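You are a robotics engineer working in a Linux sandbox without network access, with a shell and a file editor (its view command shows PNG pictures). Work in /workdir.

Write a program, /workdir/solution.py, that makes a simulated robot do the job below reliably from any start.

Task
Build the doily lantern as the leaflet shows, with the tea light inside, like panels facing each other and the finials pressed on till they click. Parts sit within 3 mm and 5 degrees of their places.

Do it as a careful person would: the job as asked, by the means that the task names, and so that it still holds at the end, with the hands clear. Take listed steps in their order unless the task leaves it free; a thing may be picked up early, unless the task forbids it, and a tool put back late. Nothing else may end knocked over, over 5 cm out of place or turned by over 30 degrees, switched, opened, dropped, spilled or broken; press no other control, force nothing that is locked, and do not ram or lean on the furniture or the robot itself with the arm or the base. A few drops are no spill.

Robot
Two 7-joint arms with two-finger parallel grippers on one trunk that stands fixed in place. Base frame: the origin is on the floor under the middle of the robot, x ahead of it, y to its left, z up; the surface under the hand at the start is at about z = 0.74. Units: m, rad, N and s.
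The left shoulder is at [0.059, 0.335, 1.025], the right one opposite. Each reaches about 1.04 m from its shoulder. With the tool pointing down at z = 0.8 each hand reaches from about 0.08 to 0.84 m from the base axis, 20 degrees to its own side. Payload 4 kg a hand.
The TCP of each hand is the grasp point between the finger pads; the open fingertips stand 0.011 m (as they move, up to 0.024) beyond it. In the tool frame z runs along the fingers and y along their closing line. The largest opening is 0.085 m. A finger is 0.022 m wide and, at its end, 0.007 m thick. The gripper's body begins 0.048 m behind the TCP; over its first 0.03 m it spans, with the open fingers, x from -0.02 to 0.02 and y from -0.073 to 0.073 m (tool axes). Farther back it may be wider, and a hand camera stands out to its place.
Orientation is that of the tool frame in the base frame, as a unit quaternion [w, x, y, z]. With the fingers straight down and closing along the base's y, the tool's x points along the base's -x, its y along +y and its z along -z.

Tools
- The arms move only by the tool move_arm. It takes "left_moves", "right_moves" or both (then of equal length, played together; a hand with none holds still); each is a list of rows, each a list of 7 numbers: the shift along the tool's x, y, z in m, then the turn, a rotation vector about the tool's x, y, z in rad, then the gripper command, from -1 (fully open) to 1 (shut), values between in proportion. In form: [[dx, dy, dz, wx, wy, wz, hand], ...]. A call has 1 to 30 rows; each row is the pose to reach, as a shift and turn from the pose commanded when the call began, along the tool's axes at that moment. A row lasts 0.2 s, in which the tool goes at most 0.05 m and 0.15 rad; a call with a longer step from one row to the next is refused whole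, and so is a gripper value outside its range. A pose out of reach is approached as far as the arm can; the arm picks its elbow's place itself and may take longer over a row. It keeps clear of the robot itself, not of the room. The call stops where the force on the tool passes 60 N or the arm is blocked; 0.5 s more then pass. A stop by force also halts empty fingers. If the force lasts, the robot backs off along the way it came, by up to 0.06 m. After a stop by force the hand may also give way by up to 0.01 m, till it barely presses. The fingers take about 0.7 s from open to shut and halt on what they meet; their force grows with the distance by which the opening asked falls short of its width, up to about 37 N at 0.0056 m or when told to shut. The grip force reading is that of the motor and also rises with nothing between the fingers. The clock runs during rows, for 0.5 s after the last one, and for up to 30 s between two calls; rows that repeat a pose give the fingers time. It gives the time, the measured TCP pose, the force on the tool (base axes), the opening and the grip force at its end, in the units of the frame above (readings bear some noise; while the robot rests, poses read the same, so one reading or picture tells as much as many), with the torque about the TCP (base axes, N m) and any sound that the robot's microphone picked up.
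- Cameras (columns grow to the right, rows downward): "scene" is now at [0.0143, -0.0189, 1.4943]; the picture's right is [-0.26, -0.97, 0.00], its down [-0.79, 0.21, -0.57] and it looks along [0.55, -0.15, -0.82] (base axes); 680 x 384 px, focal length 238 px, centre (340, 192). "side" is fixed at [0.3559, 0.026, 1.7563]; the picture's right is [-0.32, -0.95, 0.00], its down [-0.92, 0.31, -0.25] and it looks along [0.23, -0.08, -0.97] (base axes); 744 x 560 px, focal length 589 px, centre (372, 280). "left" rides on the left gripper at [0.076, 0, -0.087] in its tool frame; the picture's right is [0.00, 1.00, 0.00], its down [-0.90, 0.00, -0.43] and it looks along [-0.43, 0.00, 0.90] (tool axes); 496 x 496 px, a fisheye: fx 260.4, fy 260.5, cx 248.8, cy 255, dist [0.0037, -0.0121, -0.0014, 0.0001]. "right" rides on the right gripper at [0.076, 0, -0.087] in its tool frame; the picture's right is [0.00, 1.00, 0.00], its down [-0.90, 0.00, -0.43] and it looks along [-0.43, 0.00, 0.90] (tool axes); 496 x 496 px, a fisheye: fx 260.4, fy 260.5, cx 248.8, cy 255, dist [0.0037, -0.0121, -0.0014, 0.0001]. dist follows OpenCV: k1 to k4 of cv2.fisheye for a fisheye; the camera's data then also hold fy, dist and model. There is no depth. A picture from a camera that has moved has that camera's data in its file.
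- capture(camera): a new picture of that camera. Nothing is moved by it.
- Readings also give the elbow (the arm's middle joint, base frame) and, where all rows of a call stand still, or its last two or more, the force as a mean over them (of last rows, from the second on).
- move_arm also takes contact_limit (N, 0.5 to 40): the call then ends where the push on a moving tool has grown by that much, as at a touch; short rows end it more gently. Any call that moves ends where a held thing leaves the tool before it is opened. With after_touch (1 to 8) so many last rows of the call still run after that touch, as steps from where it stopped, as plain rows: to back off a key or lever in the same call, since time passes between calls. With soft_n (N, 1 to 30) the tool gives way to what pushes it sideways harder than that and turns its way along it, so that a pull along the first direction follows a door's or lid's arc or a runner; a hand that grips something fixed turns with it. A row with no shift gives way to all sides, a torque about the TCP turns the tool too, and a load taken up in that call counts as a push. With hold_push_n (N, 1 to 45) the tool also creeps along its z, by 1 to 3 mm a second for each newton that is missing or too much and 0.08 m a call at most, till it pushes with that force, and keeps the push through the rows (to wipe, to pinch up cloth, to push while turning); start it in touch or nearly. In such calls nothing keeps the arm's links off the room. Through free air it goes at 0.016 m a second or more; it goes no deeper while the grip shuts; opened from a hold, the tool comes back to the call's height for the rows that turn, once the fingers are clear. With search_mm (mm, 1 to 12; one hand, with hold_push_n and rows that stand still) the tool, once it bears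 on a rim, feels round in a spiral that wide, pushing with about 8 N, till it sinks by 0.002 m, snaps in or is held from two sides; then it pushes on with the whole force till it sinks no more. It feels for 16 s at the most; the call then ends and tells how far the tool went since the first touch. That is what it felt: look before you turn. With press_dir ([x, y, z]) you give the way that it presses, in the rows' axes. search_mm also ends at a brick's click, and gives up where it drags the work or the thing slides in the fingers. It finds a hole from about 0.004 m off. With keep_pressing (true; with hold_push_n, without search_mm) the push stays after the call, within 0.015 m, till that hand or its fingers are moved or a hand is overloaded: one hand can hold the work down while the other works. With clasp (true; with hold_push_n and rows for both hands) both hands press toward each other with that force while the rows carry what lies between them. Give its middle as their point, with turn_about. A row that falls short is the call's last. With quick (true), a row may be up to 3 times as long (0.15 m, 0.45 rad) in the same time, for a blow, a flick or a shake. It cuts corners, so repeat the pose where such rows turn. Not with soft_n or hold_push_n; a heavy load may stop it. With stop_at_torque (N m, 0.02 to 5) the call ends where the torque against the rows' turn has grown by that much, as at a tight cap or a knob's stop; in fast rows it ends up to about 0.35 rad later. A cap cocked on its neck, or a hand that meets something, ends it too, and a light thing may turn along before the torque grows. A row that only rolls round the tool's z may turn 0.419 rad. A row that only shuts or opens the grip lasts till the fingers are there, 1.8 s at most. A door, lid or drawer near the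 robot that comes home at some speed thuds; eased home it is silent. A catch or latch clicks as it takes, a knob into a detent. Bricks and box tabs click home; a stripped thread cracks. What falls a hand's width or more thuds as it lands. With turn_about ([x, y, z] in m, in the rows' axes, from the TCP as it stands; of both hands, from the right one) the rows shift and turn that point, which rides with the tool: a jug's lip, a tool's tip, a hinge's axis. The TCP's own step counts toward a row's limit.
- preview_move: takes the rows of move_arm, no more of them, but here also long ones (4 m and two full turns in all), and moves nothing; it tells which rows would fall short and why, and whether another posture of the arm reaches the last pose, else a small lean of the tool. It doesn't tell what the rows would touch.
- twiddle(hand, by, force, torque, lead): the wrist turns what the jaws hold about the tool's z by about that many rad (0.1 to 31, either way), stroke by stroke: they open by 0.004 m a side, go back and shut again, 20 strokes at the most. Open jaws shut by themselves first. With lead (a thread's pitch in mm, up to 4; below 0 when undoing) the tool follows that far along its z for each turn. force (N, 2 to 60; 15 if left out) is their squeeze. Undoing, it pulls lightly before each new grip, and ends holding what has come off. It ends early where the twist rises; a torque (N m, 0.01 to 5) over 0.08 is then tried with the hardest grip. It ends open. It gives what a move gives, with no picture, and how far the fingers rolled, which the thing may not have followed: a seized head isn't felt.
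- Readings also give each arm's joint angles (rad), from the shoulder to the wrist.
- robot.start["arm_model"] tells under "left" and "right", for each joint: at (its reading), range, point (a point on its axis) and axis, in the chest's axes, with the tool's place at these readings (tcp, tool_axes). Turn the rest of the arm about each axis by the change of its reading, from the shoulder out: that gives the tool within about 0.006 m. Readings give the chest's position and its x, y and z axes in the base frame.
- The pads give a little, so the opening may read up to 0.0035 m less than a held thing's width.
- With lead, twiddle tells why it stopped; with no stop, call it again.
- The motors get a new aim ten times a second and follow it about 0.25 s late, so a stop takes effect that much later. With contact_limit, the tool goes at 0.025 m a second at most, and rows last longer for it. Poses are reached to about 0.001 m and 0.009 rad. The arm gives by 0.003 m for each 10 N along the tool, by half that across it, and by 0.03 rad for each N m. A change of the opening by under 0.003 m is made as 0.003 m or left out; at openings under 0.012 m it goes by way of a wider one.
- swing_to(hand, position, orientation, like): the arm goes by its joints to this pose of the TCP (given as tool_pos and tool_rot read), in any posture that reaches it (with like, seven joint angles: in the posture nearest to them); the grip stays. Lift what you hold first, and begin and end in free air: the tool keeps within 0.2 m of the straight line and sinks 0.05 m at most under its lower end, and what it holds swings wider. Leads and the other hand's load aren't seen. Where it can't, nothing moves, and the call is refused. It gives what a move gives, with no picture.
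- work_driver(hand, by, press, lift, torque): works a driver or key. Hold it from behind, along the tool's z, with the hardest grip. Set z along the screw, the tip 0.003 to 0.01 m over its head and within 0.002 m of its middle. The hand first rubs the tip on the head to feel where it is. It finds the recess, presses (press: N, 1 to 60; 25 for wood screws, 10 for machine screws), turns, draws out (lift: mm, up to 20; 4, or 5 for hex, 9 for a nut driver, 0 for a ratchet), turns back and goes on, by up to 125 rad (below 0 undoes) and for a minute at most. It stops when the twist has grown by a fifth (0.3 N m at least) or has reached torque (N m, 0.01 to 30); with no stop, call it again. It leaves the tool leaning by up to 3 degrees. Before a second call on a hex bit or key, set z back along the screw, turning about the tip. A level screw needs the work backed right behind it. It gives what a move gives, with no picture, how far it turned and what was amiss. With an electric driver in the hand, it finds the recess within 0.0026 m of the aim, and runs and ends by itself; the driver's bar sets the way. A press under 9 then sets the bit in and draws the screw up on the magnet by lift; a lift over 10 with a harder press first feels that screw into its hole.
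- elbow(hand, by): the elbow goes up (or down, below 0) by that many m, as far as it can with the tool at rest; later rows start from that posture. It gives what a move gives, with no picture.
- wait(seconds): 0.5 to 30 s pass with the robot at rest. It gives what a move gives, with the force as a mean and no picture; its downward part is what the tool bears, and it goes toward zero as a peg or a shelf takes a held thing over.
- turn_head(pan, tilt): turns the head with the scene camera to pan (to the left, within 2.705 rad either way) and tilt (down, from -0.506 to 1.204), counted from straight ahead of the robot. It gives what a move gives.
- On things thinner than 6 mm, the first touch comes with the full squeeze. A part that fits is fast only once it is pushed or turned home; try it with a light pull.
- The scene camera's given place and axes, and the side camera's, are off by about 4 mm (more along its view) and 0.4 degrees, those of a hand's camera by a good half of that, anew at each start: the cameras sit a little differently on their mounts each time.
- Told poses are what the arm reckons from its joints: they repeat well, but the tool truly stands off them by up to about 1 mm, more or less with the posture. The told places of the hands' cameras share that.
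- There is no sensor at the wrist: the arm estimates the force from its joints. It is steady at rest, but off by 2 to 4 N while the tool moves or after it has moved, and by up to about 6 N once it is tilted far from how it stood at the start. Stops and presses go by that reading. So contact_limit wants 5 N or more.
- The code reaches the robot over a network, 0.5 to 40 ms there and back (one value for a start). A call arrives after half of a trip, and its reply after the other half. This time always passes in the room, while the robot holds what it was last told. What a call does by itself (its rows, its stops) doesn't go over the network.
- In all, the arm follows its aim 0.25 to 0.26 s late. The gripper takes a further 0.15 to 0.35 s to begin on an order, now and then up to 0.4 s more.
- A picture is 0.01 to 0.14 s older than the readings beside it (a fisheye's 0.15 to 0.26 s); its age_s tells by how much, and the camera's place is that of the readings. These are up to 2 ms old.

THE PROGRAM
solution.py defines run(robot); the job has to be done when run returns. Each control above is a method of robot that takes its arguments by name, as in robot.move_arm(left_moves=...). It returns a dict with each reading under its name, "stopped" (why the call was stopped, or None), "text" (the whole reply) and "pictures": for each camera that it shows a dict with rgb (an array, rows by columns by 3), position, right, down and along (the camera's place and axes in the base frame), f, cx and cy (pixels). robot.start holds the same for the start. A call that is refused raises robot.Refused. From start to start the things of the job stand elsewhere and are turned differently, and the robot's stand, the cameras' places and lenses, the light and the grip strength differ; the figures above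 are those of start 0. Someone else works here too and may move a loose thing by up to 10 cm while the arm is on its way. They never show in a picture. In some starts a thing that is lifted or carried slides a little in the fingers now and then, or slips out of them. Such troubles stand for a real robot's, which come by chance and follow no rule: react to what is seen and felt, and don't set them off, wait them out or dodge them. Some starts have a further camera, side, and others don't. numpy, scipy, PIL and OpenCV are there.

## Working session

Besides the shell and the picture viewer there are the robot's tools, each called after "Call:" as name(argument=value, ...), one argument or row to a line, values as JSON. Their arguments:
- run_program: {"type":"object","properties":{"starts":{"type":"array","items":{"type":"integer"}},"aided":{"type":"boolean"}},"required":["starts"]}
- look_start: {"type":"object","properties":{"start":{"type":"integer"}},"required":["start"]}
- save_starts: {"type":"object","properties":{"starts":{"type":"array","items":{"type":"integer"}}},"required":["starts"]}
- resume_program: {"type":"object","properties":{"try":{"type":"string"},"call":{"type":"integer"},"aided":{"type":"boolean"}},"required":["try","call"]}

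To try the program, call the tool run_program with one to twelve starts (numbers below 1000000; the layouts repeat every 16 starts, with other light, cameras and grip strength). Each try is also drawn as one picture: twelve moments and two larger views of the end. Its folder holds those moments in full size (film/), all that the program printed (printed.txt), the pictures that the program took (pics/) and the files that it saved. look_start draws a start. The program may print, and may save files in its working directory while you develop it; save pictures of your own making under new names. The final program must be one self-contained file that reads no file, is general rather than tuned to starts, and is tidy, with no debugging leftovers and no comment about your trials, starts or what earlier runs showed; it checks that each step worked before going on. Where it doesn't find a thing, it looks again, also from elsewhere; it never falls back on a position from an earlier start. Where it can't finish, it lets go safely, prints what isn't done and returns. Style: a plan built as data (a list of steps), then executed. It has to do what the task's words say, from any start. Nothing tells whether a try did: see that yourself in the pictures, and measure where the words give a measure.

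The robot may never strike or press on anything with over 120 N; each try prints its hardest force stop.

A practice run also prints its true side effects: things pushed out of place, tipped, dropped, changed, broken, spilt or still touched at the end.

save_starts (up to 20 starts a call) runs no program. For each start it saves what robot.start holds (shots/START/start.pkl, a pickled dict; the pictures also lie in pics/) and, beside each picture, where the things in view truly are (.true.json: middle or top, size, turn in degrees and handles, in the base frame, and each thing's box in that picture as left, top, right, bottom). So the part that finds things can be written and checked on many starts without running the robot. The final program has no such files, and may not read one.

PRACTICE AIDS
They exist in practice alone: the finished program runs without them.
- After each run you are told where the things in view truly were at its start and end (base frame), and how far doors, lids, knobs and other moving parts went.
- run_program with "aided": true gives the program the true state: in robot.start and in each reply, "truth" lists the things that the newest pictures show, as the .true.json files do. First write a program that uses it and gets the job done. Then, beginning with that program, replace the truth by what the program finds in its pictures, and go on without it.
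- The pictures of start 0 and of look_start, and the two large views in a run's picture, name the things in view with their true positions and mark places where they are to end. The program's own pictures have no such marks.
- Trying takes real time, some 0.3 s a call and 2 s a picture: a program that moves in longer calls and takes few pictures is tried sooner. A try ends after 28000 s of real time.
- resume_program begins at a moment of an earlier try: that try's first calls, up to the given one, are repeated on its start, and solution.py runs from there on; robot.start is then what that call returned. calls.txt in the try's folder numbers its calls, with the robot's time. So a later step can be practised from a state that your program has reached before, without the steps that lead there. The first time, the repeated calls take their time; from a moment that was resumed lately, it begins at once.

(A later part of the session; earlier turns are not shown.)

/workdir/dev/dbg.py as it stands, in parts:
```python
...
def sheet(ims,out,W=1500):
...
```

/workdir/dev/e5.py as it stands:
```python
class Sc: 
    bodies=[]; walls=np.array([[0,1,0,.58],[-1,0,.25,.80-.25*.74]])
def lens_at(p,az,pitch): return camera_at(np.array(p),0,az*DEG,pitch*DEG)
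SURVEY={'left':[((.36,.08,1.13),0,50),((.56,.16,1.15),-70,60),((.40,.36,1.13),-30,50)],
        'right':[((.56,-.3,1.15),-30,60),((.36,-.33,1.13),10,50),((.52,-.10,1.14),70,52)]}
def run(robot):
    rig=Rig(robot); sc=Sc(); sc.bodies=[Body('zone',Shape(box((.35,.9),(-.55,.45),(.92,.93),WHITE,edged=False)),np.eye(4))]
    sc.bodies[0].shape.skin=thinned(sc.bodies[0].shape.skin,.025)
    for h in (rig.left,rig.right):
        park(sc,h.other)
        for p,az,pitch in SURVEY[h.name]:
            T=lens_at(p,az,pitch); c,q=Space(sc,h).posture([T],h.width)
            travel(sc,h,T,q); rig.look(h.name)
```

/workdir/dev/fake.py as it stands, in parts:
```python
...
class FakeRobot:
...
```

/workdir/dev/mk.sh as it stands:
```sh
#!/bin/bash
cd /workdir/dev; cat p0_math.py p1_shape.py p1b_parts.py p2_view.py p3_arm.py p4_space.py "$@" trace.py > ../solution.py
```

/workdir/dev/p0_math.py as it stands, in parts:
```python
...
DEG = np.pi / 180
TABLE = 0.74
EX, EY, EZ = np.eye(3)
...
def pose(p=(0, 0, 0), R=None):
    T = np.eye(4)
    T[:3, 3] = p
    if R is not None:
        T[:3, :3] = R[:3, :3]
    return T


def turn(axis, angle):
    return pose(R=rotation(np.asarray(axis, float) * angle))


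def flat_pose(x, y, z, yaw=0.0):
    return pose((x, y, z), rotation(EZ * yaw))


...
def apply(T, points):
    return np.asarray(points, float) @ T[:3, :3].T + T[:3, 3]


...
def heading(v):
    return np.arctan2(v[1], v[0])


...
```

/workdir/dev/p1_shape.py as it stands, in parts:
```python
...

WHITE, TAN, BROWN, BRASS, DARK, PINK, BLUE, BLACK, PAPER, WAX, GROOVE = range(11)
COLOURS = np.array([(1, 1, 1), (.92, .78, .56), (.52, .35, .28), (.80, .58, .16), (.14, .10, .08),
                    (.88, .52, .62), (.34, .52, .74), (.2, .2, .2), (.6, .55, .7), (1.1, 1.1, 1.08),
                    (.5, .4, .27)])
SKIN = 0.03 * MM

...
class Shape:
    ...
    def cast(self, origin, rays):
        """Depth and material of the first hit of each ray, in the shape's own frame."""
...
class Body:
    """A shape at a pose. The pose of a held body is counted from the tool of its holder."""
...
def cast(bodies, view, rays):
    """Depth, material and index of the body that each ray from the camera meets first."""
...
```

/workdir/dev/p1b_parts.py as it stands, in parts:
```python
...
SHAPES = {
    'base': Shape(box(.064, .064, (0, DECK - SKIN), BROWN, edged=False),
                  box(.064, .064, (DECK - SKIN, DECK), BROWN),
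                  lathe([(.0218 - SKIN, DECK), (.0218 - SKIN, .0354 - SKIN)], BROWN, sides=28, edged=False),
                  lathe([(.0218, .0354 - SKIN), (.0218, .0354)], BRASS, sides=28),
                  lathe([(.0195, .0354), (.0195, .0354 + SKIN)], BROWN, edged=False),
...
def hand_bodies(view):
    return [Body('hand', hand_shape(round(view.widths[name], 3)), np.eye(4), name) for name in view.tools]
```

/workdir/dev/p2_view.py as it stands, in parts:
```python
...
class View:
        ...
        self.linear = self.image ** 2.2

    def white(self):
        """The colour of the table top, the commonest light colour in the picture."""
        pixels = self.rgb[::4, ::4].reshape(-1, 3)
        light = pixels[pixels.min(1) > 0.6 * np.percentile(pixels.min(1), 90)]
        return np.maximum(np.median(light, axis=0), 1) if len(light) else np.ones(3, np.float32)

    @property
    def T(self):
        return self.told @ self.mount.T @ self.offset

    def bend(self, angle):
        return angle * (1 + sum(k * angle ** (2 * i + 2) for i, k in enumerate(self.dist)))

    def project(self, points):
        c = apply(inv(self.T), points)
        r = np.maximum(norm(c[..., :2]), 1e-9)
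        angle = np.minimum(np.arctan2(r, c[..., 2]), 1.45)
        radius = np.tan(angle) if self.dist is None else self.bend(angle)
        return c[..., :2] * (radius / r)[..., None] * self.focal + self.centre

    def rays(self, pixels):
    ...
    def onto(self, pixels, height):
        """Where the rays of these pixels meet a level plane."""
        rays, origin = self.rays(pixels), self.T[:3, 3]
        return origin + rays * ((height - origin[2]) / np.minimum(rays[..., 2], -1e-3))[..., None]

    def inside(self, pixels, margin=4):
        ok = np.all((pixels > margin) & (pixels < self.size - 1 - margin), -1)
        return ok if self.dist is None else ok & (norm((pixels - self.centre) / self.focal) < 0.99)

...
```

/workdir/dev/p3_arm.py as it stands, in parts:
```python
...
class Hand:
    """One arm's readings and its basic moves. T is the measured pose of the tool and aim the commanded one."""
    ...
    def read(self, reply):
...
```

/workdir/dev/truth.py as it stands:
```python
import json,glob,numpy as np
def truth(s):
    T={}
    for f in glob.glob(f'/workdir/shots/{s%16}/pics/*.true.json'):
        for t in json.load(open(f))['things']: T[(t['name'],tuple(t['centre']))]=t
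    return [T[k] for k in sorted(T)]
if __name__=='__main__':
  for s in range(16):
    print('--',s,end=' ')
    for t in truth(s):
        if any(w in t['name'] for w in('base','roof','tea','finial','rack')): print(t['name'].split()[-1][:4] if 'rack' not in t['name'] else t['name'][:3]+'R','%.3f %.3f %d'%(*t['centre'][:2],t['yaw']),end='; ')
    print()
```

View /tmp/m.png

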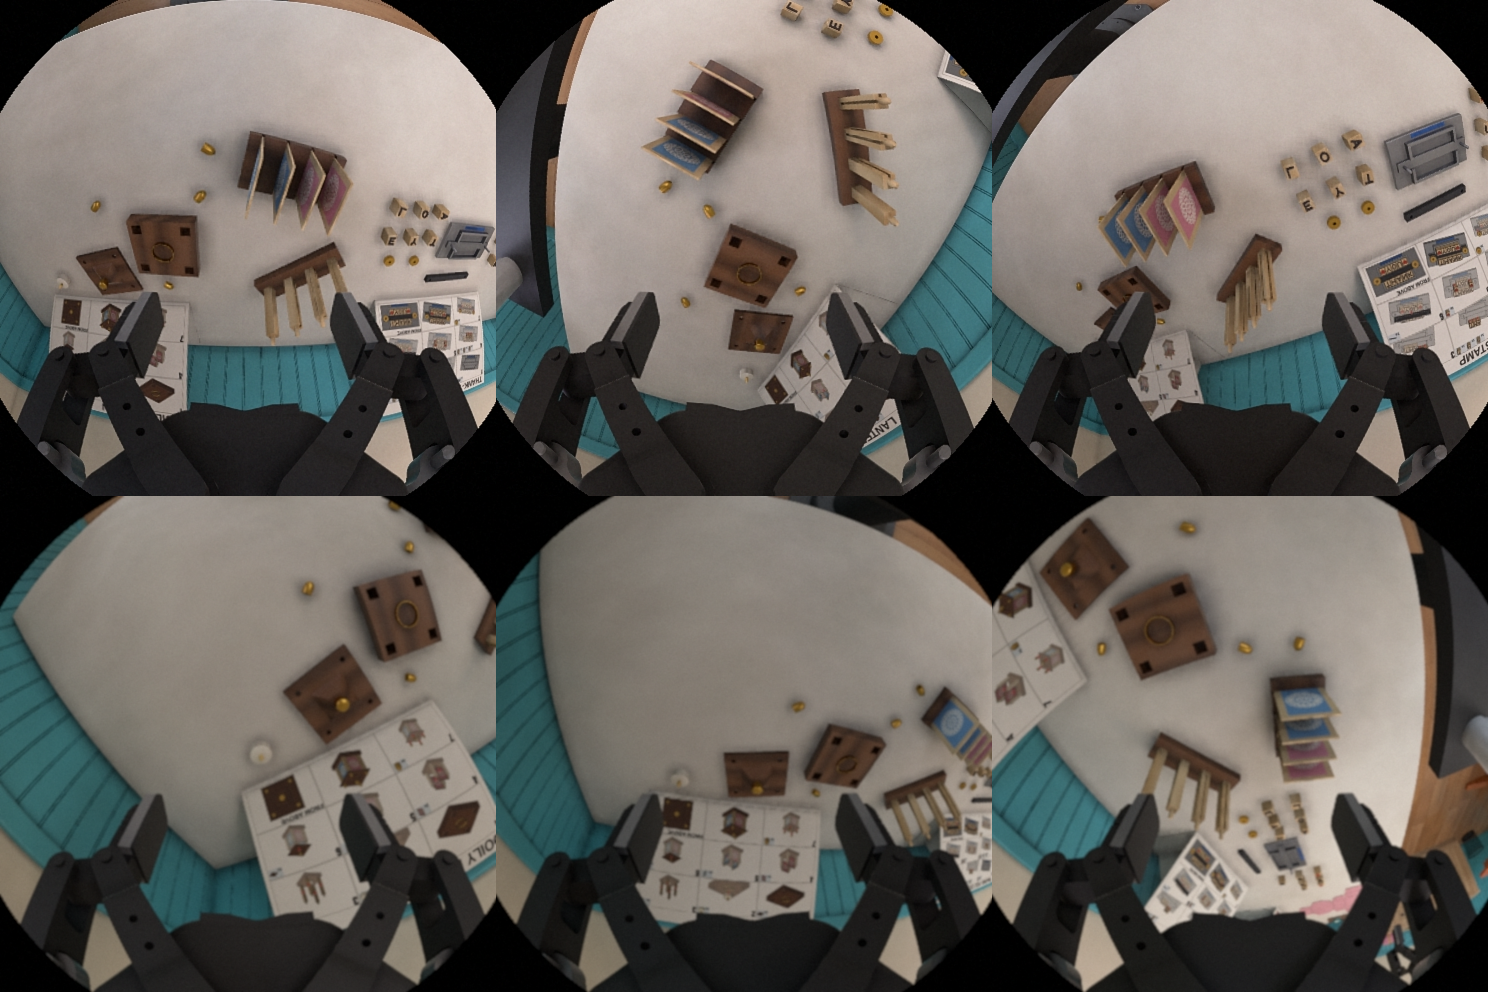

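```bash
cd /workdir/dev; python - <<'E'
s=open('e5.py').read()
a=s.index('SURVEY=');b=s.index('def run')
s=s[:a]+"""SURVEY={'left':[((.44,.04,1.12),0,52),((.58,.16,1.13),-70,60),((.44,.34,1.12),-30,50)],
        'right':[((.57,-.28,1.12),-25,60),((.43,-.38,1.11),25,54),((.54,-.12,1.12),70,52)]}
"""+s[b:]
open('e5.py','w').write(s)
E
python - <<'E'
import time
for f in ['p0_math','p1_shape','p1b_parts','p2_view','p3_arm','p4_space','e5','fake']: exec(open(f'/workdir/dev/{f}.py').read())
np.set_printoptions(precision=2,suppress=True,linewidth=200)
for n in range(8,16):
    t=time.time(); r=FakeRobot(n); run(r); print(n,len(r.log),round(time.time()-t,1),end='; ')
E
./mk.sh e5.py
```

```text
8 11 0.7; 9 11 0.7; 10 11 0.6; 11 11 0.6; 12 11 0.6; 13 11 0.6; 14 11 0.6; 15 11 0.6; 
```

Call:
run_program(
  starts=[8,9,10,11,12,13,14,15],
)

```text
start 8: the program ran to its end; ended at 52 s after 17 calls; force stops 0; side effects: none; picture: runs/007_start8/film.png
truly, at the start (base frame, m): lantern base middle [0.591, -0.032, 0.757], turned -87.0 degrees; lantern post middle [0.736, 0.203, 0.819], turned 106.0 degrees; lantern post middle [0.75, 0.157, 0.819], turned 106.0 degrees; lantern post middle [0.763, 0.111, 0.819], turned 16.0 degrees; lantern post middle [0.776, 0.065, 0.819], turned -74.0 degrees; tea light middle [0.735, -0.034, 0.758], turned 8.0 degrees; doily panel middle [0.569, 0.248, 0.799], turned 11.0 degrees; doily panel middle [0.584, 0.173, 0.799], turned 11.0 degrees; doily panel middle [0.577, 0.21, 0.799], turned 11.0 degrees; doily panel middle [0.592, 0.136, 0.799], turned 11.0 degrees; lantern roof middle [0.648, -0.334, 0.764], turned -2.0 degrees; brass finial middle [0.412, -0.037, 0.748], turned 86.0 degrees; brass finial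 middle [0.479, -0.203, 0.748], turned -65.0 degrees; brass finial middle [0.467, -0.06, 0.748], turned 134.0 degrees; brass finial middle [0.686, -0.113, 0.748], turned -111.0 degrees; panel rack middle [0.58, 0.195, 0.749], turned -79.0 degrees
truly, at the end (base frame, m): lantern base middle [0.591, -0.032, 0.757], turned -87.0 degrees; lantern post middle [0.736, 0.203, 0.819], turned 106.0 degrees; lantern post middle [0.75, 0.157, 0.819], turned 106.0 degrees; lantern post middle [0.763, 0.111, 0.819], turned 16.0 degrees; lantern post middle [0.776, 0.065, 0.819], turned -74.0 degrees; tea light middle [0.735, -0.034, 0.758], turned 8.0 degrees; doily panel middle [0.569, 0.248, 0.799], turned 11.0 degrees; doily panel middle [0.584, 0.173, 0.799], turned 11.0 degrees; doily panel middle [0.577, 0.21, 0.799], turned 11.0 degrees; doily panel middle [0.592, 0.136, 0.799], turned 11.0 degrees; lantern roof middle [0.648, -0.334, 0.764], turned -2.0 degrees; brass finial middle [0.412, -0.037, 0.748], turned 86.0 degrees; brass finial middle [0.479, -0.203, 0.748], turned -65.0 degrees; brass finial middle [0.467, -0.06, 0.748], turned 134.0 degrees; brass finial middle [0.686, -0.113, 0.748], turned -111.0 degrees; letter l block middle [0.51, 0.405, 0.756], turned -97.0 degrees

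start 9: the program ran to its end; ended at 64 s after 17 calls; force stops 0; side effects: none; picture: runs/007_start9/film.png
truly, at the start (base frame, m): lantern base middle [0.468, -0.173, 0.757], turned 4.0 degrees; lantern post middle [0.787, 0.211, 0.819], turned 57.0 degrees; lantern post middle [0.76, 0.171, 0.819], turned 57.0 degrees; lantern post middle [0.734, 0.131, 0.819], turned -33.0 degrees; lantern post middle [0.708, 0.09, 0.819], turned -123.0 degrees; tea light middle [0.775, 0.02, 0.758], turned -171.0 degrees; doily panel middle [0.601, 0.1, 0.799], turned -17.0 degrees; doily panel middle [0.58, 0.027, 0.799], turned -17.0 degrees; doily panel middle [0.591, 0.063, 0.799], turned -17.0 degrees; doily panel middle [0.569, -0.009, 0.799], turned -17.0 degrees; lantern roof middle [0.603, -0.416, 0.764], turned 160.0 degrees; brass finial middle [0.67, -0.204, 0.748], turned 16.0 degrees; brass finial middle [0.699, -0.11, 0.748], turned 12.0 degrees; brass finial middle [0.716, -0.209, 0.748], turned 4.0 degrees; brass finial middle [0.684, -0.022, 0.748], turned -47.0 degrees; letter a block middle [0.56, 0.465, 0.756], turned 2.0 degrees
truly, at the end (base frame, m): lantern base middle [0.468, -0.173, 0.757], turned 4.0 degrees; lantern post middle [0.787, 0.211, 0.819], turned 57.0 degrees; lantern post middle [0.76, 0.171, 0.819], turned 57.0 degrees; lantern post middle [0.734, 0.131, 0.819], turned -33.0 degrees; lantern post middle [0.708, 0.09, 0.819], turned -123.0 degrees; tea light middle [0.775, 0.02, 0.758], turned -171.0 degrees; doily panel middle [0.601, 0.1, 0.799], turned -17.0 degrees; doily panel middle [0.58, 0.027, 0.799], turned -17.0 degrees; doily panel middle [0.591, 0.063, 0.799], turned -17.0 degrees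; doily panel middle [0.569, -0.009, 0.799], turned -17.0 degrees; lantern roof middle [0.603, -0.416, 0.764], turned 160.0 degrees; brass finial middle [0.67, -0.204, 0.748], turned 16.0 degrees; brass finial middle [0.699, -0.11, 0.748], turned 12.0 degrees; brass finial middle [0.716, -0.209, 0.748], turned 4.0 degrees; brass finial middle [0.684, -0.022, 0.748], turned -47.0 degrees; panel rack middle [0.586, 0.048, 0.749], turned -107.0 degrees

start 10: the program ran to its end; ended at 53 s after 17 calls; force stops 0; side effects: none; picture: runs/007_start10/film.png
truly, at the start (base frame, m): lantern base middle [0.764, -0.032, 0.757], turned 176.0 degrees; lantern post middle [0.731, 0.261, 0.819], turned 94.0 degrees; lantern post middle [0.734, 0.213, 0.819], turned 94.0 degrees; lantern post middle [0.737, 0.166, 0.819], turned 4.0 degrees; lantern post middle [0.741, 0.118, 0.819], turned -86.0 degrees; tea light middle [0.631, -0.202, 0.758], turned -56.0 degrees; doily panel middle [0.528, 0.198, 0.799], turned 21.0 degrees; doily panel middle [0.556, 0.127, 0.799], turned 21.0 degrees; doily panel middle [0.542, 0.162, 0.799], turned 21.0 degrees; doily panel middle [0.569, 0.091, 0.799], turned 21.0 degrees; lantern roof middle [0.767, -0.227, 0.764], turned 30.0 degrees; brass finial middle [0.521, -0.356, 0.748], turned 22.0 degrees; brass finial middle [0.543, -0.03, 0.748], turned 122.0 degrees; brass finial middle [0.586, -0.141, 0.748], turned 43.0 degrees; brass finial middle [0.542, -0.297, 0.748], turned -45.0 degrees; letter l block middle [0.61, 0.355, 0.756], turned -97.0 degrees
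truly, at the end (base frame, m): lantern base middle [0.764, -0.032, 0.757], turned 176.0 degrees; lantern post middle [0.731, 0.261, 0.819], turned 94.0 degrees; lantern post middle [0.734, 0.213, 0.819], turned 94.0 degrees; lantern post middle [0.737, 0.166, 0.819], turned 4.0 degrees; lantern post middle [0.741, 0.118, 0.819], turned -86.0 degrees; tea light middle [0.631, -0.202, 0.758], turned -56.0 degrees; doily panel middle [0.528, 0.198, 0.799], turned 21.0 degrees; doily panel middle [0.556, 0.127, 0.799], turned 21.0 degrees; doily panel middle [0.542, 0.162, 0.799], turned 21.0 degrees; doily panel middle [0.569, 0.091, 0.799], turned 21.0 degrees; lantern roof middle [0.767, -0.227, 0.764], turned 30.0 degrees; brass finial middle [0.521, -0.356, 0.748], turned 22.0 degrees; brass finial middle [0.543, -0.03, 0.748], turned 122.0 degrees; brass finial middle [0.586, -0.141, 0.748], turned 43.0 degrees; brass finial middle [0.542, -0.297, 0.748], turned -45.0 degrees; panel rack middle [0.548, 0.147, 0.749], turned -69.0 degrees

start 11: the program ran to its end; ended at 52 s after 17 calls; force stops 0; side effects: none; picture: runs/007_start11/film.png
truly, at the start (base frame, m): lantern base middle [0.411, -0.054, 0.757], turned 45.0 degrees; lantern post middle [0.728, 0.231, 0.819], turned 70.0 degrees; lantern post middle [0.711, 0.186, 0.819], turned 70.0 degrees; lantern post middle [0.695, 0.141, 0.819], turned -20.0 degrees; lantern post middle [0.678, 0.096, 0.819], turned -110.0 degrees; tea light middle [0.518, -0.328, 0.758], turned 153.0 degrees; doily panel middle [0.574, 0.222, 0.799], turned -15.0 degrees; doily panel middle [0.555, 0.148, 0.799], turned -15.0 degrees; doily panel middle [0.565, 0.185, 0.799], turned -15.0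 degrees; doily panel middle [0.545, 0.111, 0.799], turned -15.0 degrees; lantern roof middle [0.729, -0.264, 0.764], turned 63.0 degrees; brass finial middle [0.62, -0.054, 0.748], turned 98.0 degrees; brass finial middle [0.382, -0.258, 0.748], turned 108.0 degrees; brass finial middle [0.633, -0.129, 0.748], turned 104.0 degrees; brass finial middle [0.598, -0.173, 0.748], turned 46.0 degrees; panel rack middle [0.561, 0.169, 0.749], turned -105.0 degrees
truly, at the end (base frame, m): lantern base middle [0.411, -0.054, 0.757], turned 45.0 degrees; lantern post middle [0.728, 0.231, 0.819], turned 70.0 degrees; lantern post middle [0.711, 0.186, 0.819], turned 70.0 degrees; lantern post middle [0.695, 0.141, 0.819], turned -20.0 degrees; lantern post middle [0.678, 0.096, 0.819], turned -110.0 degrees; tea light middle [0.518, -0.328, 0.758], turned 153.0 degrees; doily panel middle [0.574, 0.222, 0.799], turned -15.0 degrees; doily panel middle [0.555, 0.148, 0.799], turned -15.0 degrees; doily panel middle [0.565, 0.185, 0.799], turned -15.0 degrees; doily panel middle [0.545, 0.111, 0.799], turned -15.0 degrees; lantern roof middle [0.729, -0.264, 0.764], turned 63.0 degrees; brass finial middle [0.62, -0.054, 0.748], turned 98.0 degrees; brass finial middle [0.382, -0.258, 0.748], turned 108.0 degrees; brass finial middle [0.633, -0.129, 0.748], turned 104.0 degrees; brass finial middle [0.598, -0.173, 0.748], turned 46.0 degrees; panel rack middle [0.561, 0.169, 0.749], turned -105.0 degrees

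start 12: the program ran to its end; ended at 51 s after 17 calls; force stops 0; side effects: none; picture: runs/007_start12/film.png
truly, at the start (base frame, m): lantern base middle [0.567, -0.085, 0.757], turned -61.0 degrees; lantern post middle [0.732, 0.228, 0.819], turned 72.0 degrees; lantern post middle [0.717, 0.182, 0.819], turned 72.0 degrees; lantern post middle [0.702, 0.137, 0.819], turned -18.0 degrees; lantern post middle [0.686, 0.091, 0.819], turned -108.0 degrees; tea light middle [0.723, -0.085, 0.758], turned -123.0 degrees; doily panel middle [0.511, 0.206, 0.799], turned 31.0 degrees; doily panel middle [0.551, 0.141, 0.799], turned 31.0 degrees; doily panel middle [0.531, 0.174, 0.799], turned 31.0 degrees; doily panel middle [0.571, 0.109, 0.799], turned 31.0 degrees; lantern roof middle [0.568, -0.424, 0.764], turned -140.0 degrees; brass finial middle [0.717, -0.217, 0.748], turned -162.0 degrees; brass finial middle [0.692, -0.157, 0.748], turned 147.0 degrees; brass finial middle [0.73, -0.008, 0.748], turned -64.0 degrees; brass finial middle [0.485, -0.255, 0.748], turned -175.0 degrees; panel rack middle [0.539, 0.16, 0.749], turned -59.0 degrees
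truly, at the end (base frame, m): lantern base middle [0.567, -0.085, 0.757], turned -61.0 degrees; lantern post middle [0.732, 0.228, 0.819], turned 72.0 degrees; lantern post middle [0.717, 0.182, 0.819], turned 72.0 degrees; lantern post middle [0.702, 0.137, 0.819], turned -18.0 degrees; lantern post middle [0.686, 0.091, 0.819], turned -108.0 degrees; tea light middle [0.723, -0.085, 0.758], turned -123.0 degrees; doily panel middle [0.511, 0.206, 0.799], turned 31.0 degrees; doily panel middle [0.551, 0.141, 0.799], turned 31.0 degrees; doily panel middle [0.531, 0.174, 0.799], turned 31.0 degrees; doily panel middle [0.571, 0.109, 0.799], turned 31.0 degrees; lantern roof middle [0.568, -0.424, 0.764], turned -140.0 degrees; brass finial middle [0.717, -0.217, 0.748], turned -162.0 degrees; brass finial middle [0.692, -0.157, 0.748], turned 147.0 degrees; brass finial middle [0.73, -0.008, 0.748], turned -64.0 degrees; brass finial middle [0.485, -0.255, 0.748], turned -175.0 degrees; panel rack middle [0.539, 0.16, 0.749], turned -59.0 degrees

start 13: the program ran to its end; ended at 53 s after 17 calls; force stops 0; side effects: none; picture: runs/007_start13/film.png
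truly, at the start (base frame, m): lantern base middle [0.52, -0.043, 0.757], turned 179.0 degrees; lantern post middle [0.732, 0.202, 0.819], turned 117.0 degrees; lantern post middle [0.754, 0.159, 0.819], turned 117.0 degrees; lantern post middle [0.776, 0.116, 0.819], turned 27.0 degrees; lantern post middle [0.798, 0.074, 0.819], turned -63.0 degrees; tea light middle [0.495, -0.184, 0.758], turned 118.0 degrees; doily panel middle [0.467, 0.232, 0.799], turned 37.0 degrees; doily panel middle [0.512, 0.171, 0.799], turned 37.0 degrees; doily panel middle [0.49, 0.202, 0.799], turned 37.0 degrees; doily panel middle [0.535, 0.141, 0.799], turned 37.0 degrees; lantern roof middle [0.708, -0.211, 0.764], turned 102.0 degrees; brass finial middle [0.673, -0.371, 0.748], turned 70.0 degrees; brass finial middle [0.405, -0.223, 0.748], turned -140.0 degrees; brass finial middle [0.46, -0.239, 0.748], turned 53.0 degrees; brass finial middle [0.63, -0.099, 0.748], turned 146.0 degrees; panel rack middle [0.499, 0.189, 0.749], turned -53.0 degrees
truly, at the end (base frame, m): lantern base middle [0.52, -0.043, 0.757], turned 179.0 degrees; lantern post middle [0.732, 0.202, 0.819], turned 117.0 degrees; lantern post middle [0.754, 0.159, 0.819], turned 117.0 degrees; lantern post middle [0.776, 0.116, 0.819], turned 27.0 degrees; lantern post middle [0.798, 0.074, 0.819], turned -63.0 degrees; tea light middle [0.495, -0.184, 0.758], turned 118.0 degrees; doily panel middle [0.467, 0.232, 0.799], turned 37.0 degrees; doily panel middle [0.512, 0.171, 0.799], turned 37.0 degrees; doily panel middle [0.49, 0.202, 0.799], turned 37.0 degrees; doily panel middle [0.535, 0.141, 0.799], turned 37.0 degrees; lantern roof middle [0.708, -0.211, 0.764], turned 102.0 degrees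; brass finial middle [0.673, -0.371, 0.748], turned 70.0 degrees; brass finial middle [0.405, -0.223, 0.748], turned -140.0 degrees; brass finial middle [0.46, -0.239, 0.748], turned 53.0 degrees; brass finial middle [0.63, -0.099, 0.748], turned 146.0 degrees; letter l block middle [0.56, 0.405, 0.756], turned -97.0 degrees

start 14: the program ran to its end; ended at 53 s after 17 calls; force stops 0; side effects: none; picture: runs/007_start14/film.png
truly, at the start (base frame, m): lantern base middle [0.516, -0.161, 0.757], turned -31.0 degrees; lantern post middle [0.685, 0.155, 0.819], turned 110.0 degrees; lantern post middle [0.702, 0.11, 0.819], turned 110.0 degrees; lantern post middle [0.718, 0.065, 0.819], turned 20.0 degrees; lantern post middle [0.734, 0.02, 0.819], turned -70.0 degrees; tea light middle [0.694, -0.064, 0.758], turned -171.0 degrees; doily panel middle [0.528, 0.112, 0.799], turned 17.0 degrees; doily panel middle [0.55, 0.039, 0.799], turned 17.0 degrees; doily panel middle [0.539, 0.076, 0.799], turned 17.0 degrees; doily panel middle [0.561, 0.003, 0.799], turned 17.0 degrees; lantern roof middle [0.681, -0.396, 0.764], turned 178.0 degrees; brass finial middle [0.547, -0.518, 0.748], turned 78.0 degrees; brass finial middle [0.639, -0.153, 0.748], turned -63.0 degrees; brass finial middle [0.658, -0.22, 0.748], turned -18.0 degrees; brass finial middle [0.575, -0.389, 0.748], turned -128.0 degrees; panel rack middle [0.544, 0.06, 0.749], turned -73.0 degrees
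truly, at the end (base frame, m): lantern base middle [0.516, -0.161, 0.757], turned -31.0 degrees; lantern post middle [0.685, 0.155, 0.819], turned 110.0 degrees; lantern post middle [0.702, 0.11, 0.819], turned 110.0 degrees; lantern post middle [0.718, 0.065, 0.819], turned 20.0 degrees; lantern post middle [0.734, 0.02, 0.819], turned -70.0 degrees; tea light middle [0.694, -0.064, 0.758], turned -171.0 degrees; doily panel middle [0.528, 0.112, 0.799], turned 17.0 degrees; doily panel middle [0.55, 0.039, 0.799], turned 17.0 degrees; doily panel middle [0.539, 0.076, 0.799], turned 17.0 degrees; doily panel middle [0.561, 0.003, 0.799], turned 17.0 degrees; lantern roof middle [0.681, -0.396, 0.764], turned 178.0 degrees; brass finial middle [0.547, -0.518, 0.748], turned 78.0 degrees; brass finial middle [0.639, -0.153, 0.748], turned -63.0 degrees; brass finial middle [0.658, -0.22, 0.748], turned -18.0 degrees; brass finial middle [0.575, -0.389, 0.748], turned -128.0 degrees; panel rack middle [0.544, 0.06, 0.749], turned -73.0 degrees

start 15: the program ran to its end; ended at 52 s after 17 calls; force stops 0; side effects: none; picture: runs/007_start15/film.png
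truly, at the start (base frame, m): lantern base middle [0.601, -0.001, 0.757], turned 19.0 degrees; lantern post middle [0.742, 0.26, 0.819], turned 122.0 degrees; lantern post middle [0.767, 0.219, 0.819], turned 122.0 degrees; lantern post middle [0.793, 0.179, 0.819], turned 32.0 degrees; lantern post middle [0.818, 0.138, 0.819], turned -58.0 degrees; tea light middle [0.409, -0.158, 0.758], turned -161.0 degrees; doily panel middle [0.521, 0.319, 0.799], turned 32.0 degrees; doily panel middle [0.562, 0.254, 0.799], turned 32.0 degrees; doily panel middle [0.541, 0.287, 0.799], turned 32.0 degrees; doily panel middle [0.582, 0.222, 0.799], turned 32.0 degrees; lantern roof middle [0.703, -0.279, 0.764], turned -99.0 degrees; brass finial middle [0.567, -0.2, 0.748], turned 7.0 degrees; brass finial middle [0.518, -0.287, 0.748], turned -64.0 degrees; brass finial middle [0.733, -0.085, 0.748], turned -178.0 degrees; brass finial middle [0.492, -0.03, 0.748], turned -89.0 degrees; panel rack middle [0.55, 0.273, 0.749], turned -58.0 degrees
truly, at the end (base frame, m): lantern base middle [0.601, -0.001, 0.757], turned 19.0 degrees; lantern post middle [0.742, 0.26, 0.819], turned 122.0 degrees; lantern post middle [0.767, 0.219, 0.819], turned 122.0 degrees; lantern post middle [0.793, 0.179, 0.819], turned 32.0 degrees; lantern post middle [0.818, 0.138, 0.819], turned -58.0 degrees; tea light middle [0.409, -0.158, 0.758], turned -161.0 degrees; doily panel middle [0.521, 0.319, 0.799], turned 32.0 degrees; doily panel middle [0.562, 0.254, 0.799], turned 32.0 degrees; doily panel middle [0.541, 0.287, 0.799], turned 32.0 degrees; doily panel middle [0.582, 0.222, 0.799], turned 32.0 degrees; lantern roof middle [0.703, -0.279, 0.764], turned -99.0 degrees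; brass finial middle [0.567, -0.2, 0.748], turned 7.0 degrees; brass finial middle [0.518, -0.287, 0.748], turned -64.0 degrees; brass finial middle [0.733, -0.085, 0.748], turned -178.0 degrees; brass finial middle [0.492, -0.03, 0.748], turned -89.0 degrees; letter l block middle [0.56, 0.455, 0.756], turned -97.0 degrees
```

```bash
cd /workdir/dev
cat > g2.py <<'E'
import glob,time,os
for f in ['p0_math','p1_shape','p1b_parts','p2_view','p3_arm','p4_space','p5_find','p6_scene','dbg']:
    if os.path.exists(f'/workdir/dev/{f}.py'): exec(compile(open(f'/workdir/dev/{f}.py').read(),f,'exec'))
import sys; sys.path.insert(0,'/workdir/dev')
from truth import truth
def survey_views(s): return lvs('%s_start%d/../%s_start%d/..//%s_start%d'%(('006' if s<8 else '007',s)*3),{}) if 0 else [lv(f,M) for M in [{}] for f in sorted(glob.glob('/workdir/runs/%s_start%d/v*.pkl'%('006' if s<8 else '007',s)))]
def true_bodies(s):
    B=[];po=[];pa=[]
    for t in truth(s):
        x,y,z=t['centre']; a=t['yaw']*DEG; n=t['name']
        k={'lantern base':'base','lantern roof':'roof','tea light':'tea light'}.get(n)
        if k: B.append(Body(k,SHAPES[k],flat_pose(x,y,TABLE,a)))
        elif n=='lantern post': po.append(Body('post',SHAPES['post'],flat_pose(x,y,.745,a)))
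        elif n=='doily panel': pa.append(Body('panel',None,flat_pose(x,y,z,a)@turn(EX,3.5*DEG)@pose((0,0,-.0545))))
        elif n=='brass finial': B.append(Body('finial',SHAPES['finial'],flat_pose(x,y,.7479,a)@turn(EY,np.pi/2)@pose((0,0,-.011))))
    po.sort(key=lambda b:b.T[1,3]); pa.sort(key=lambda b:b.T[1,3])
    for i,b in enumerate(pa): b.name='blue panel' if i<2 else 'pink panel'; b.shape=SHAPES[b.name]
    for n,L in(('post rack',po),('panel rack',pa)):
        c=np.mean([b.T[:3,3] for b in L],0); B.append(Body(n,SHAPES[n],flat_pose(c[0],c[1],TABLE,heading(L[-1].T[:3,3]-L[0].T[:3,3])-np.pi/2)))
    return B+po+pa
E
python - <<'E'
exec(open('g2.py').read())
st={}
for s in range(16):
    B=true_bodies(s); V=survey_views(s)
    for v in V:
        g=np.stack(np.meshgrid(np.arange(0,496,2),np.arange(0,496,2)),-1).reshape(-1,2)
        d,m,i=cast(B+hand_bodies(v),v,v.rays(g)); m=m.reshape(248,248); i=i.reshape(248,248)
        P=v.onto(g,TABLE).reshape(248,248,3); tb=(P[...,0]>.3)&(P[...,0]<.75)&(abs(P[...,1]+.12)<.4)
        for k in (WHITE,TAN,BROWN,BRASS,DARK,PINK,BLUE,WAX):
            mk=ndimage.binary_erosion(m==k,iterations=1,structure=np.ones((3,3)) if k!=BRASS else None)&v.inside(g).reshape(248,248)
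            if k==WHITE: mk&=tb
            px=v.image[::2,::2][mk]; st.setdefault(k,[]).append(px[::20] if k==WHITE else px)
import colorsys
im=np.zeros((700,1400,3),np.uint8)
for k,n in zip((WHITE,TAN,BROWN,BRASS,DARK,PINK,BLUE,WAX),'white tan brown brass dark pink blue wax'.split()):
    p=np.vstack(st[k])+.03; f=np.c_[np.log(p[:,1]/p[:,0]),np.log(p[:,2]/p[:,1]),p.max(1)]
    print(n,len(p),[np.percentile(f[:,j],[5,25,50,75,95]).round(2).tolist() for j in range(3)])
    col=dict(white=(255,255,255),tan=(0,255,0),brown=(0,0,255),brass=(0,255,255),dark=(90,90,90),pink=(255,0,255),blue=(255,0,0),wax=(255,255,0))[n]
    for u,w,b in f[np.random.permutation(len(f))[:3000]]:
        cv2.circle(im,(int(350+u*350),int(200-w*300)),1,col,-1); cv2.circle(im,(int(1050+u*350),int(690-b*500)),1,col,-1)
cv2.imwrite('/tmp/m.png',im)
E
```

```text
white 67648 [[-0.02, -0.01, 0.0, 0.01, 0.02], [-0.02, -0.01, 0.0, 0.01, 0.02], [0.83, 0.96, 1.03, 1.1, 1.23]]
tan 37217 [[-0.18, -0.14, -0.12, -0.1, -0.06], [-0.31, -0.25, -0.21, -0.18, -0.12], [0.52, 0.67, 0.79, 0.9, 1.04]]
brown 172606 [[-0.33, -0.29, -0.27, -0.23, -0.17], [-0.28, -0.22, -0.18, -0.13, -0.06], [0.29, 0.42, 0.5, 0.58, 0.67]]
brass 4606 [[-0.32, -0.24, -0.21, -0.18, -0.11], [-1.07, -0.88, -0.74, -0.59, -0.26], [0.46, 0.7, 0.79, 0.9, 1.19]]
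dark 2617 [[-0.72, -0.54, -0.44, -0.31, -0.16], [-0.69, -0.44, -0.29, -0.14, 0.01], [0.09, 0.13, 0.16, 0.2, 0.32]]
pink 10823 [[-0.44, -0.36, -0.21, -0.14, -0.09], [-0.0, 0.03, 0.07, 0.12, 0.19], [0.45, 0.58, 0.66, 0.83, 1.09]]
blue 12090 [[0.02, 0.08, 0.13, 0.27, 0.37], [0.04, 0.09, 0.13, 0.24, 0.31], [0.45, 0.58, 0.67, 0.78, 0.95]]
wax 3685 [[-0.03, -0.02, -0.01, -0.0, 0.01], [-0.06, -0.04, -0.03, -0.01, 0.0], [0.7, 0.95, 1.05, 1.13, 1.24]]
```

View /tmp/m.png

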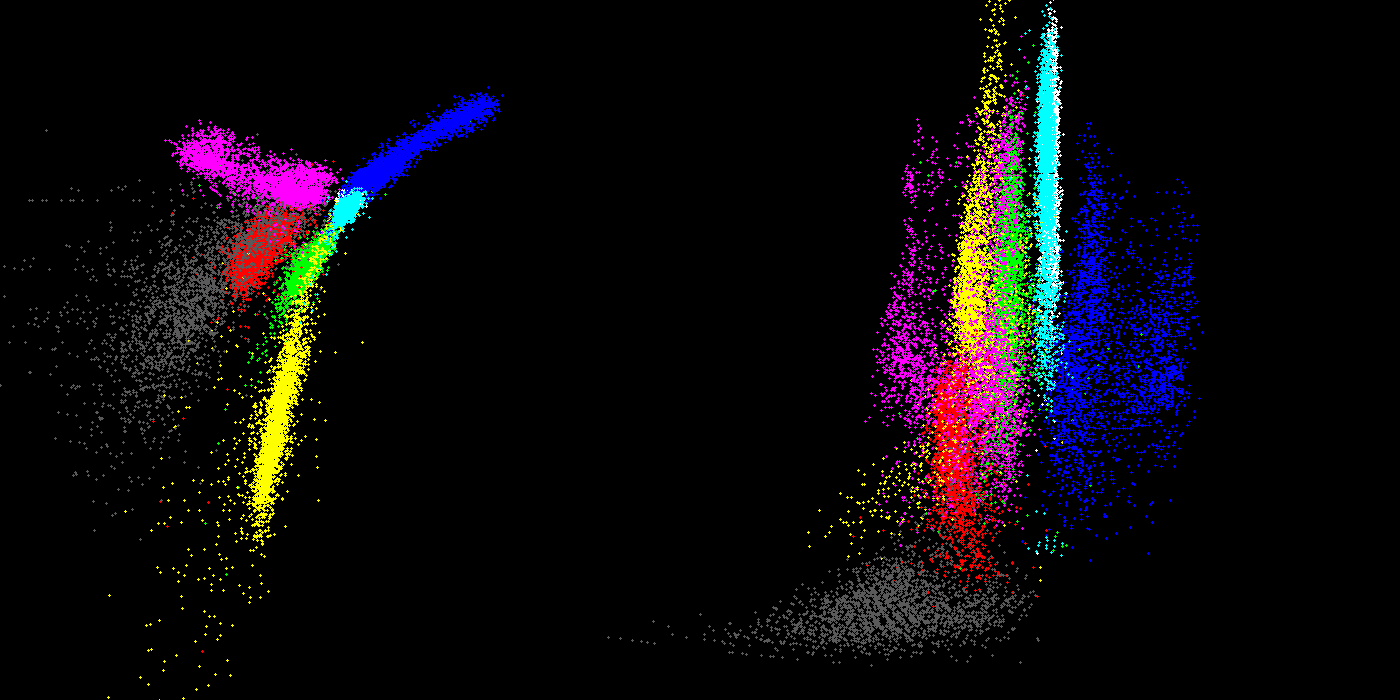

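```bash
cd /workdir/dev; python - <<'E'
exec(open('g2.py').read())
ims=[]
for s in range(16):
    B=true_bodies(s); V=survey_views(s); b=[b for b in B if b.name=='tea light'][0]
    for v in V:
        p=np.clip(v.project(apply(b.T,(0,0,.017))),20,475).astype(int)
        ims.append(cv2.resize(np.clip(v.image[p[1]-20:p[1]+20,p[0]-20:p[0]+20,::-1]*190,0,255).astype(np.uint8),None,fx=3,fy=3,interpolation=cv2.INTER_CUBIC))
sheet(ims,'/tmp/m.png',1440)
E
```

```text
(no output)
```

View /tmp/m.png

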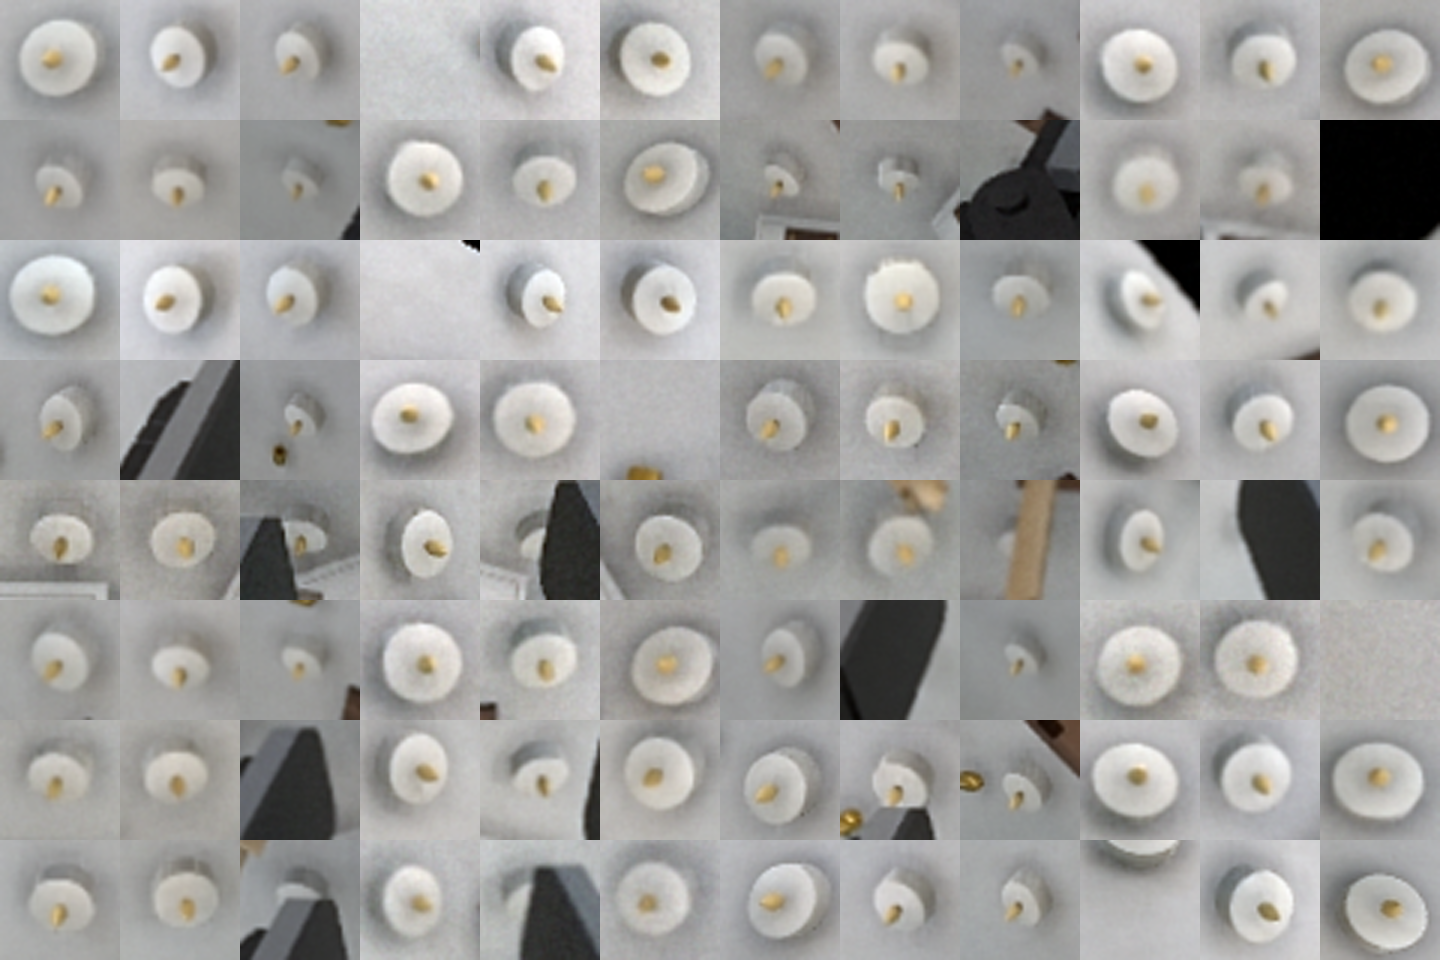

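```bash
cd /workdir/dev; python - <<'E'
s=open('p1_shape.py').read()
s=s.replace("""WHITE, TAN, BROWN, BRASS, DARK, PINK, BLUE, BLACK, PAPER, WAX, GROOVE = range(11)
COLOURS = np.array([(1, 1, 1), (.92, .78, .56), (.52, .35, .28), (.80, .58, .16), (.14, .10, .08),
                    (.88, .52, .62), (.34, .52, .74), (.2, .2, .2), (.6, .55, .7), (1.1, 1.1, 1.08),
                    (.5, .4, .27)])
""","""WHITE, TAN, BROWN, BRASS, DARK, PINK, BLUE, BLACK, WAX, TEAL = range(10)
COLOURS = np.array([(1, 1, 1), (.92, .78, .56), (.52, .35, .28), (.80, .58, .16), (.14, .10, .08),
                    (.88, .52, .62), (.34, .52, .74), (.2, .2, .2), (1.1, 1.1, 1.08), (.25, .6, .62)])
""")
open('p1_shape.py','w').write(s)
s=open('p2_view.py').read()
s=s.replace("""    @property
    def T(self):""","""    @functools.cached_property
    def classes(self):
        \"\"\"The material that each pixel's colour suggests.\"\"\"
        r, g, b = np.moveaxis(cv2.GaussianBlur(self.image, (0, 0), 0.6) + 0.03, 2, 0)
        u, w, light = np.log(g / r), np.log(b / g), np.maximum(r, b)
        strength, hue = np.hypot(u, w), np.arctan2(w, u) / DEG
        grey = strength < 0.055 + 0.025 / light
        return np.select([grey & (light > 0.55), grey, light < 0.24, (hue > -60) & (hue < 20),
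                          (hue >= 20) & (hue < 100), (hue >= 100) | (hue < -176), (w < -0.45) & (hue > -122),
                          (hue > -133) & (light > 0.42)],
                         [WHITE, BLACK, DARK, TEAL, BLUE, PINK, BRASS, TAN], BROWN).astype(np.uint8)

    @property
    def T(self):""")
open('p2_view.py','w').write(s)
E
python - <<'E'
exec(open('g2.py').read())
ims=[]
for s,k in ((3,1),(3,5),(9,1),(12,0),(7,5),(14,3)):
    v=survey_views(s)[k]
    ims.append((np.clip(COLOURS[v.classes][...,::-1],0,1)*255).astype(np.uint8))
sheet(ims,'/tmp/m.png',1500)
E
```

```text
(no output)
```

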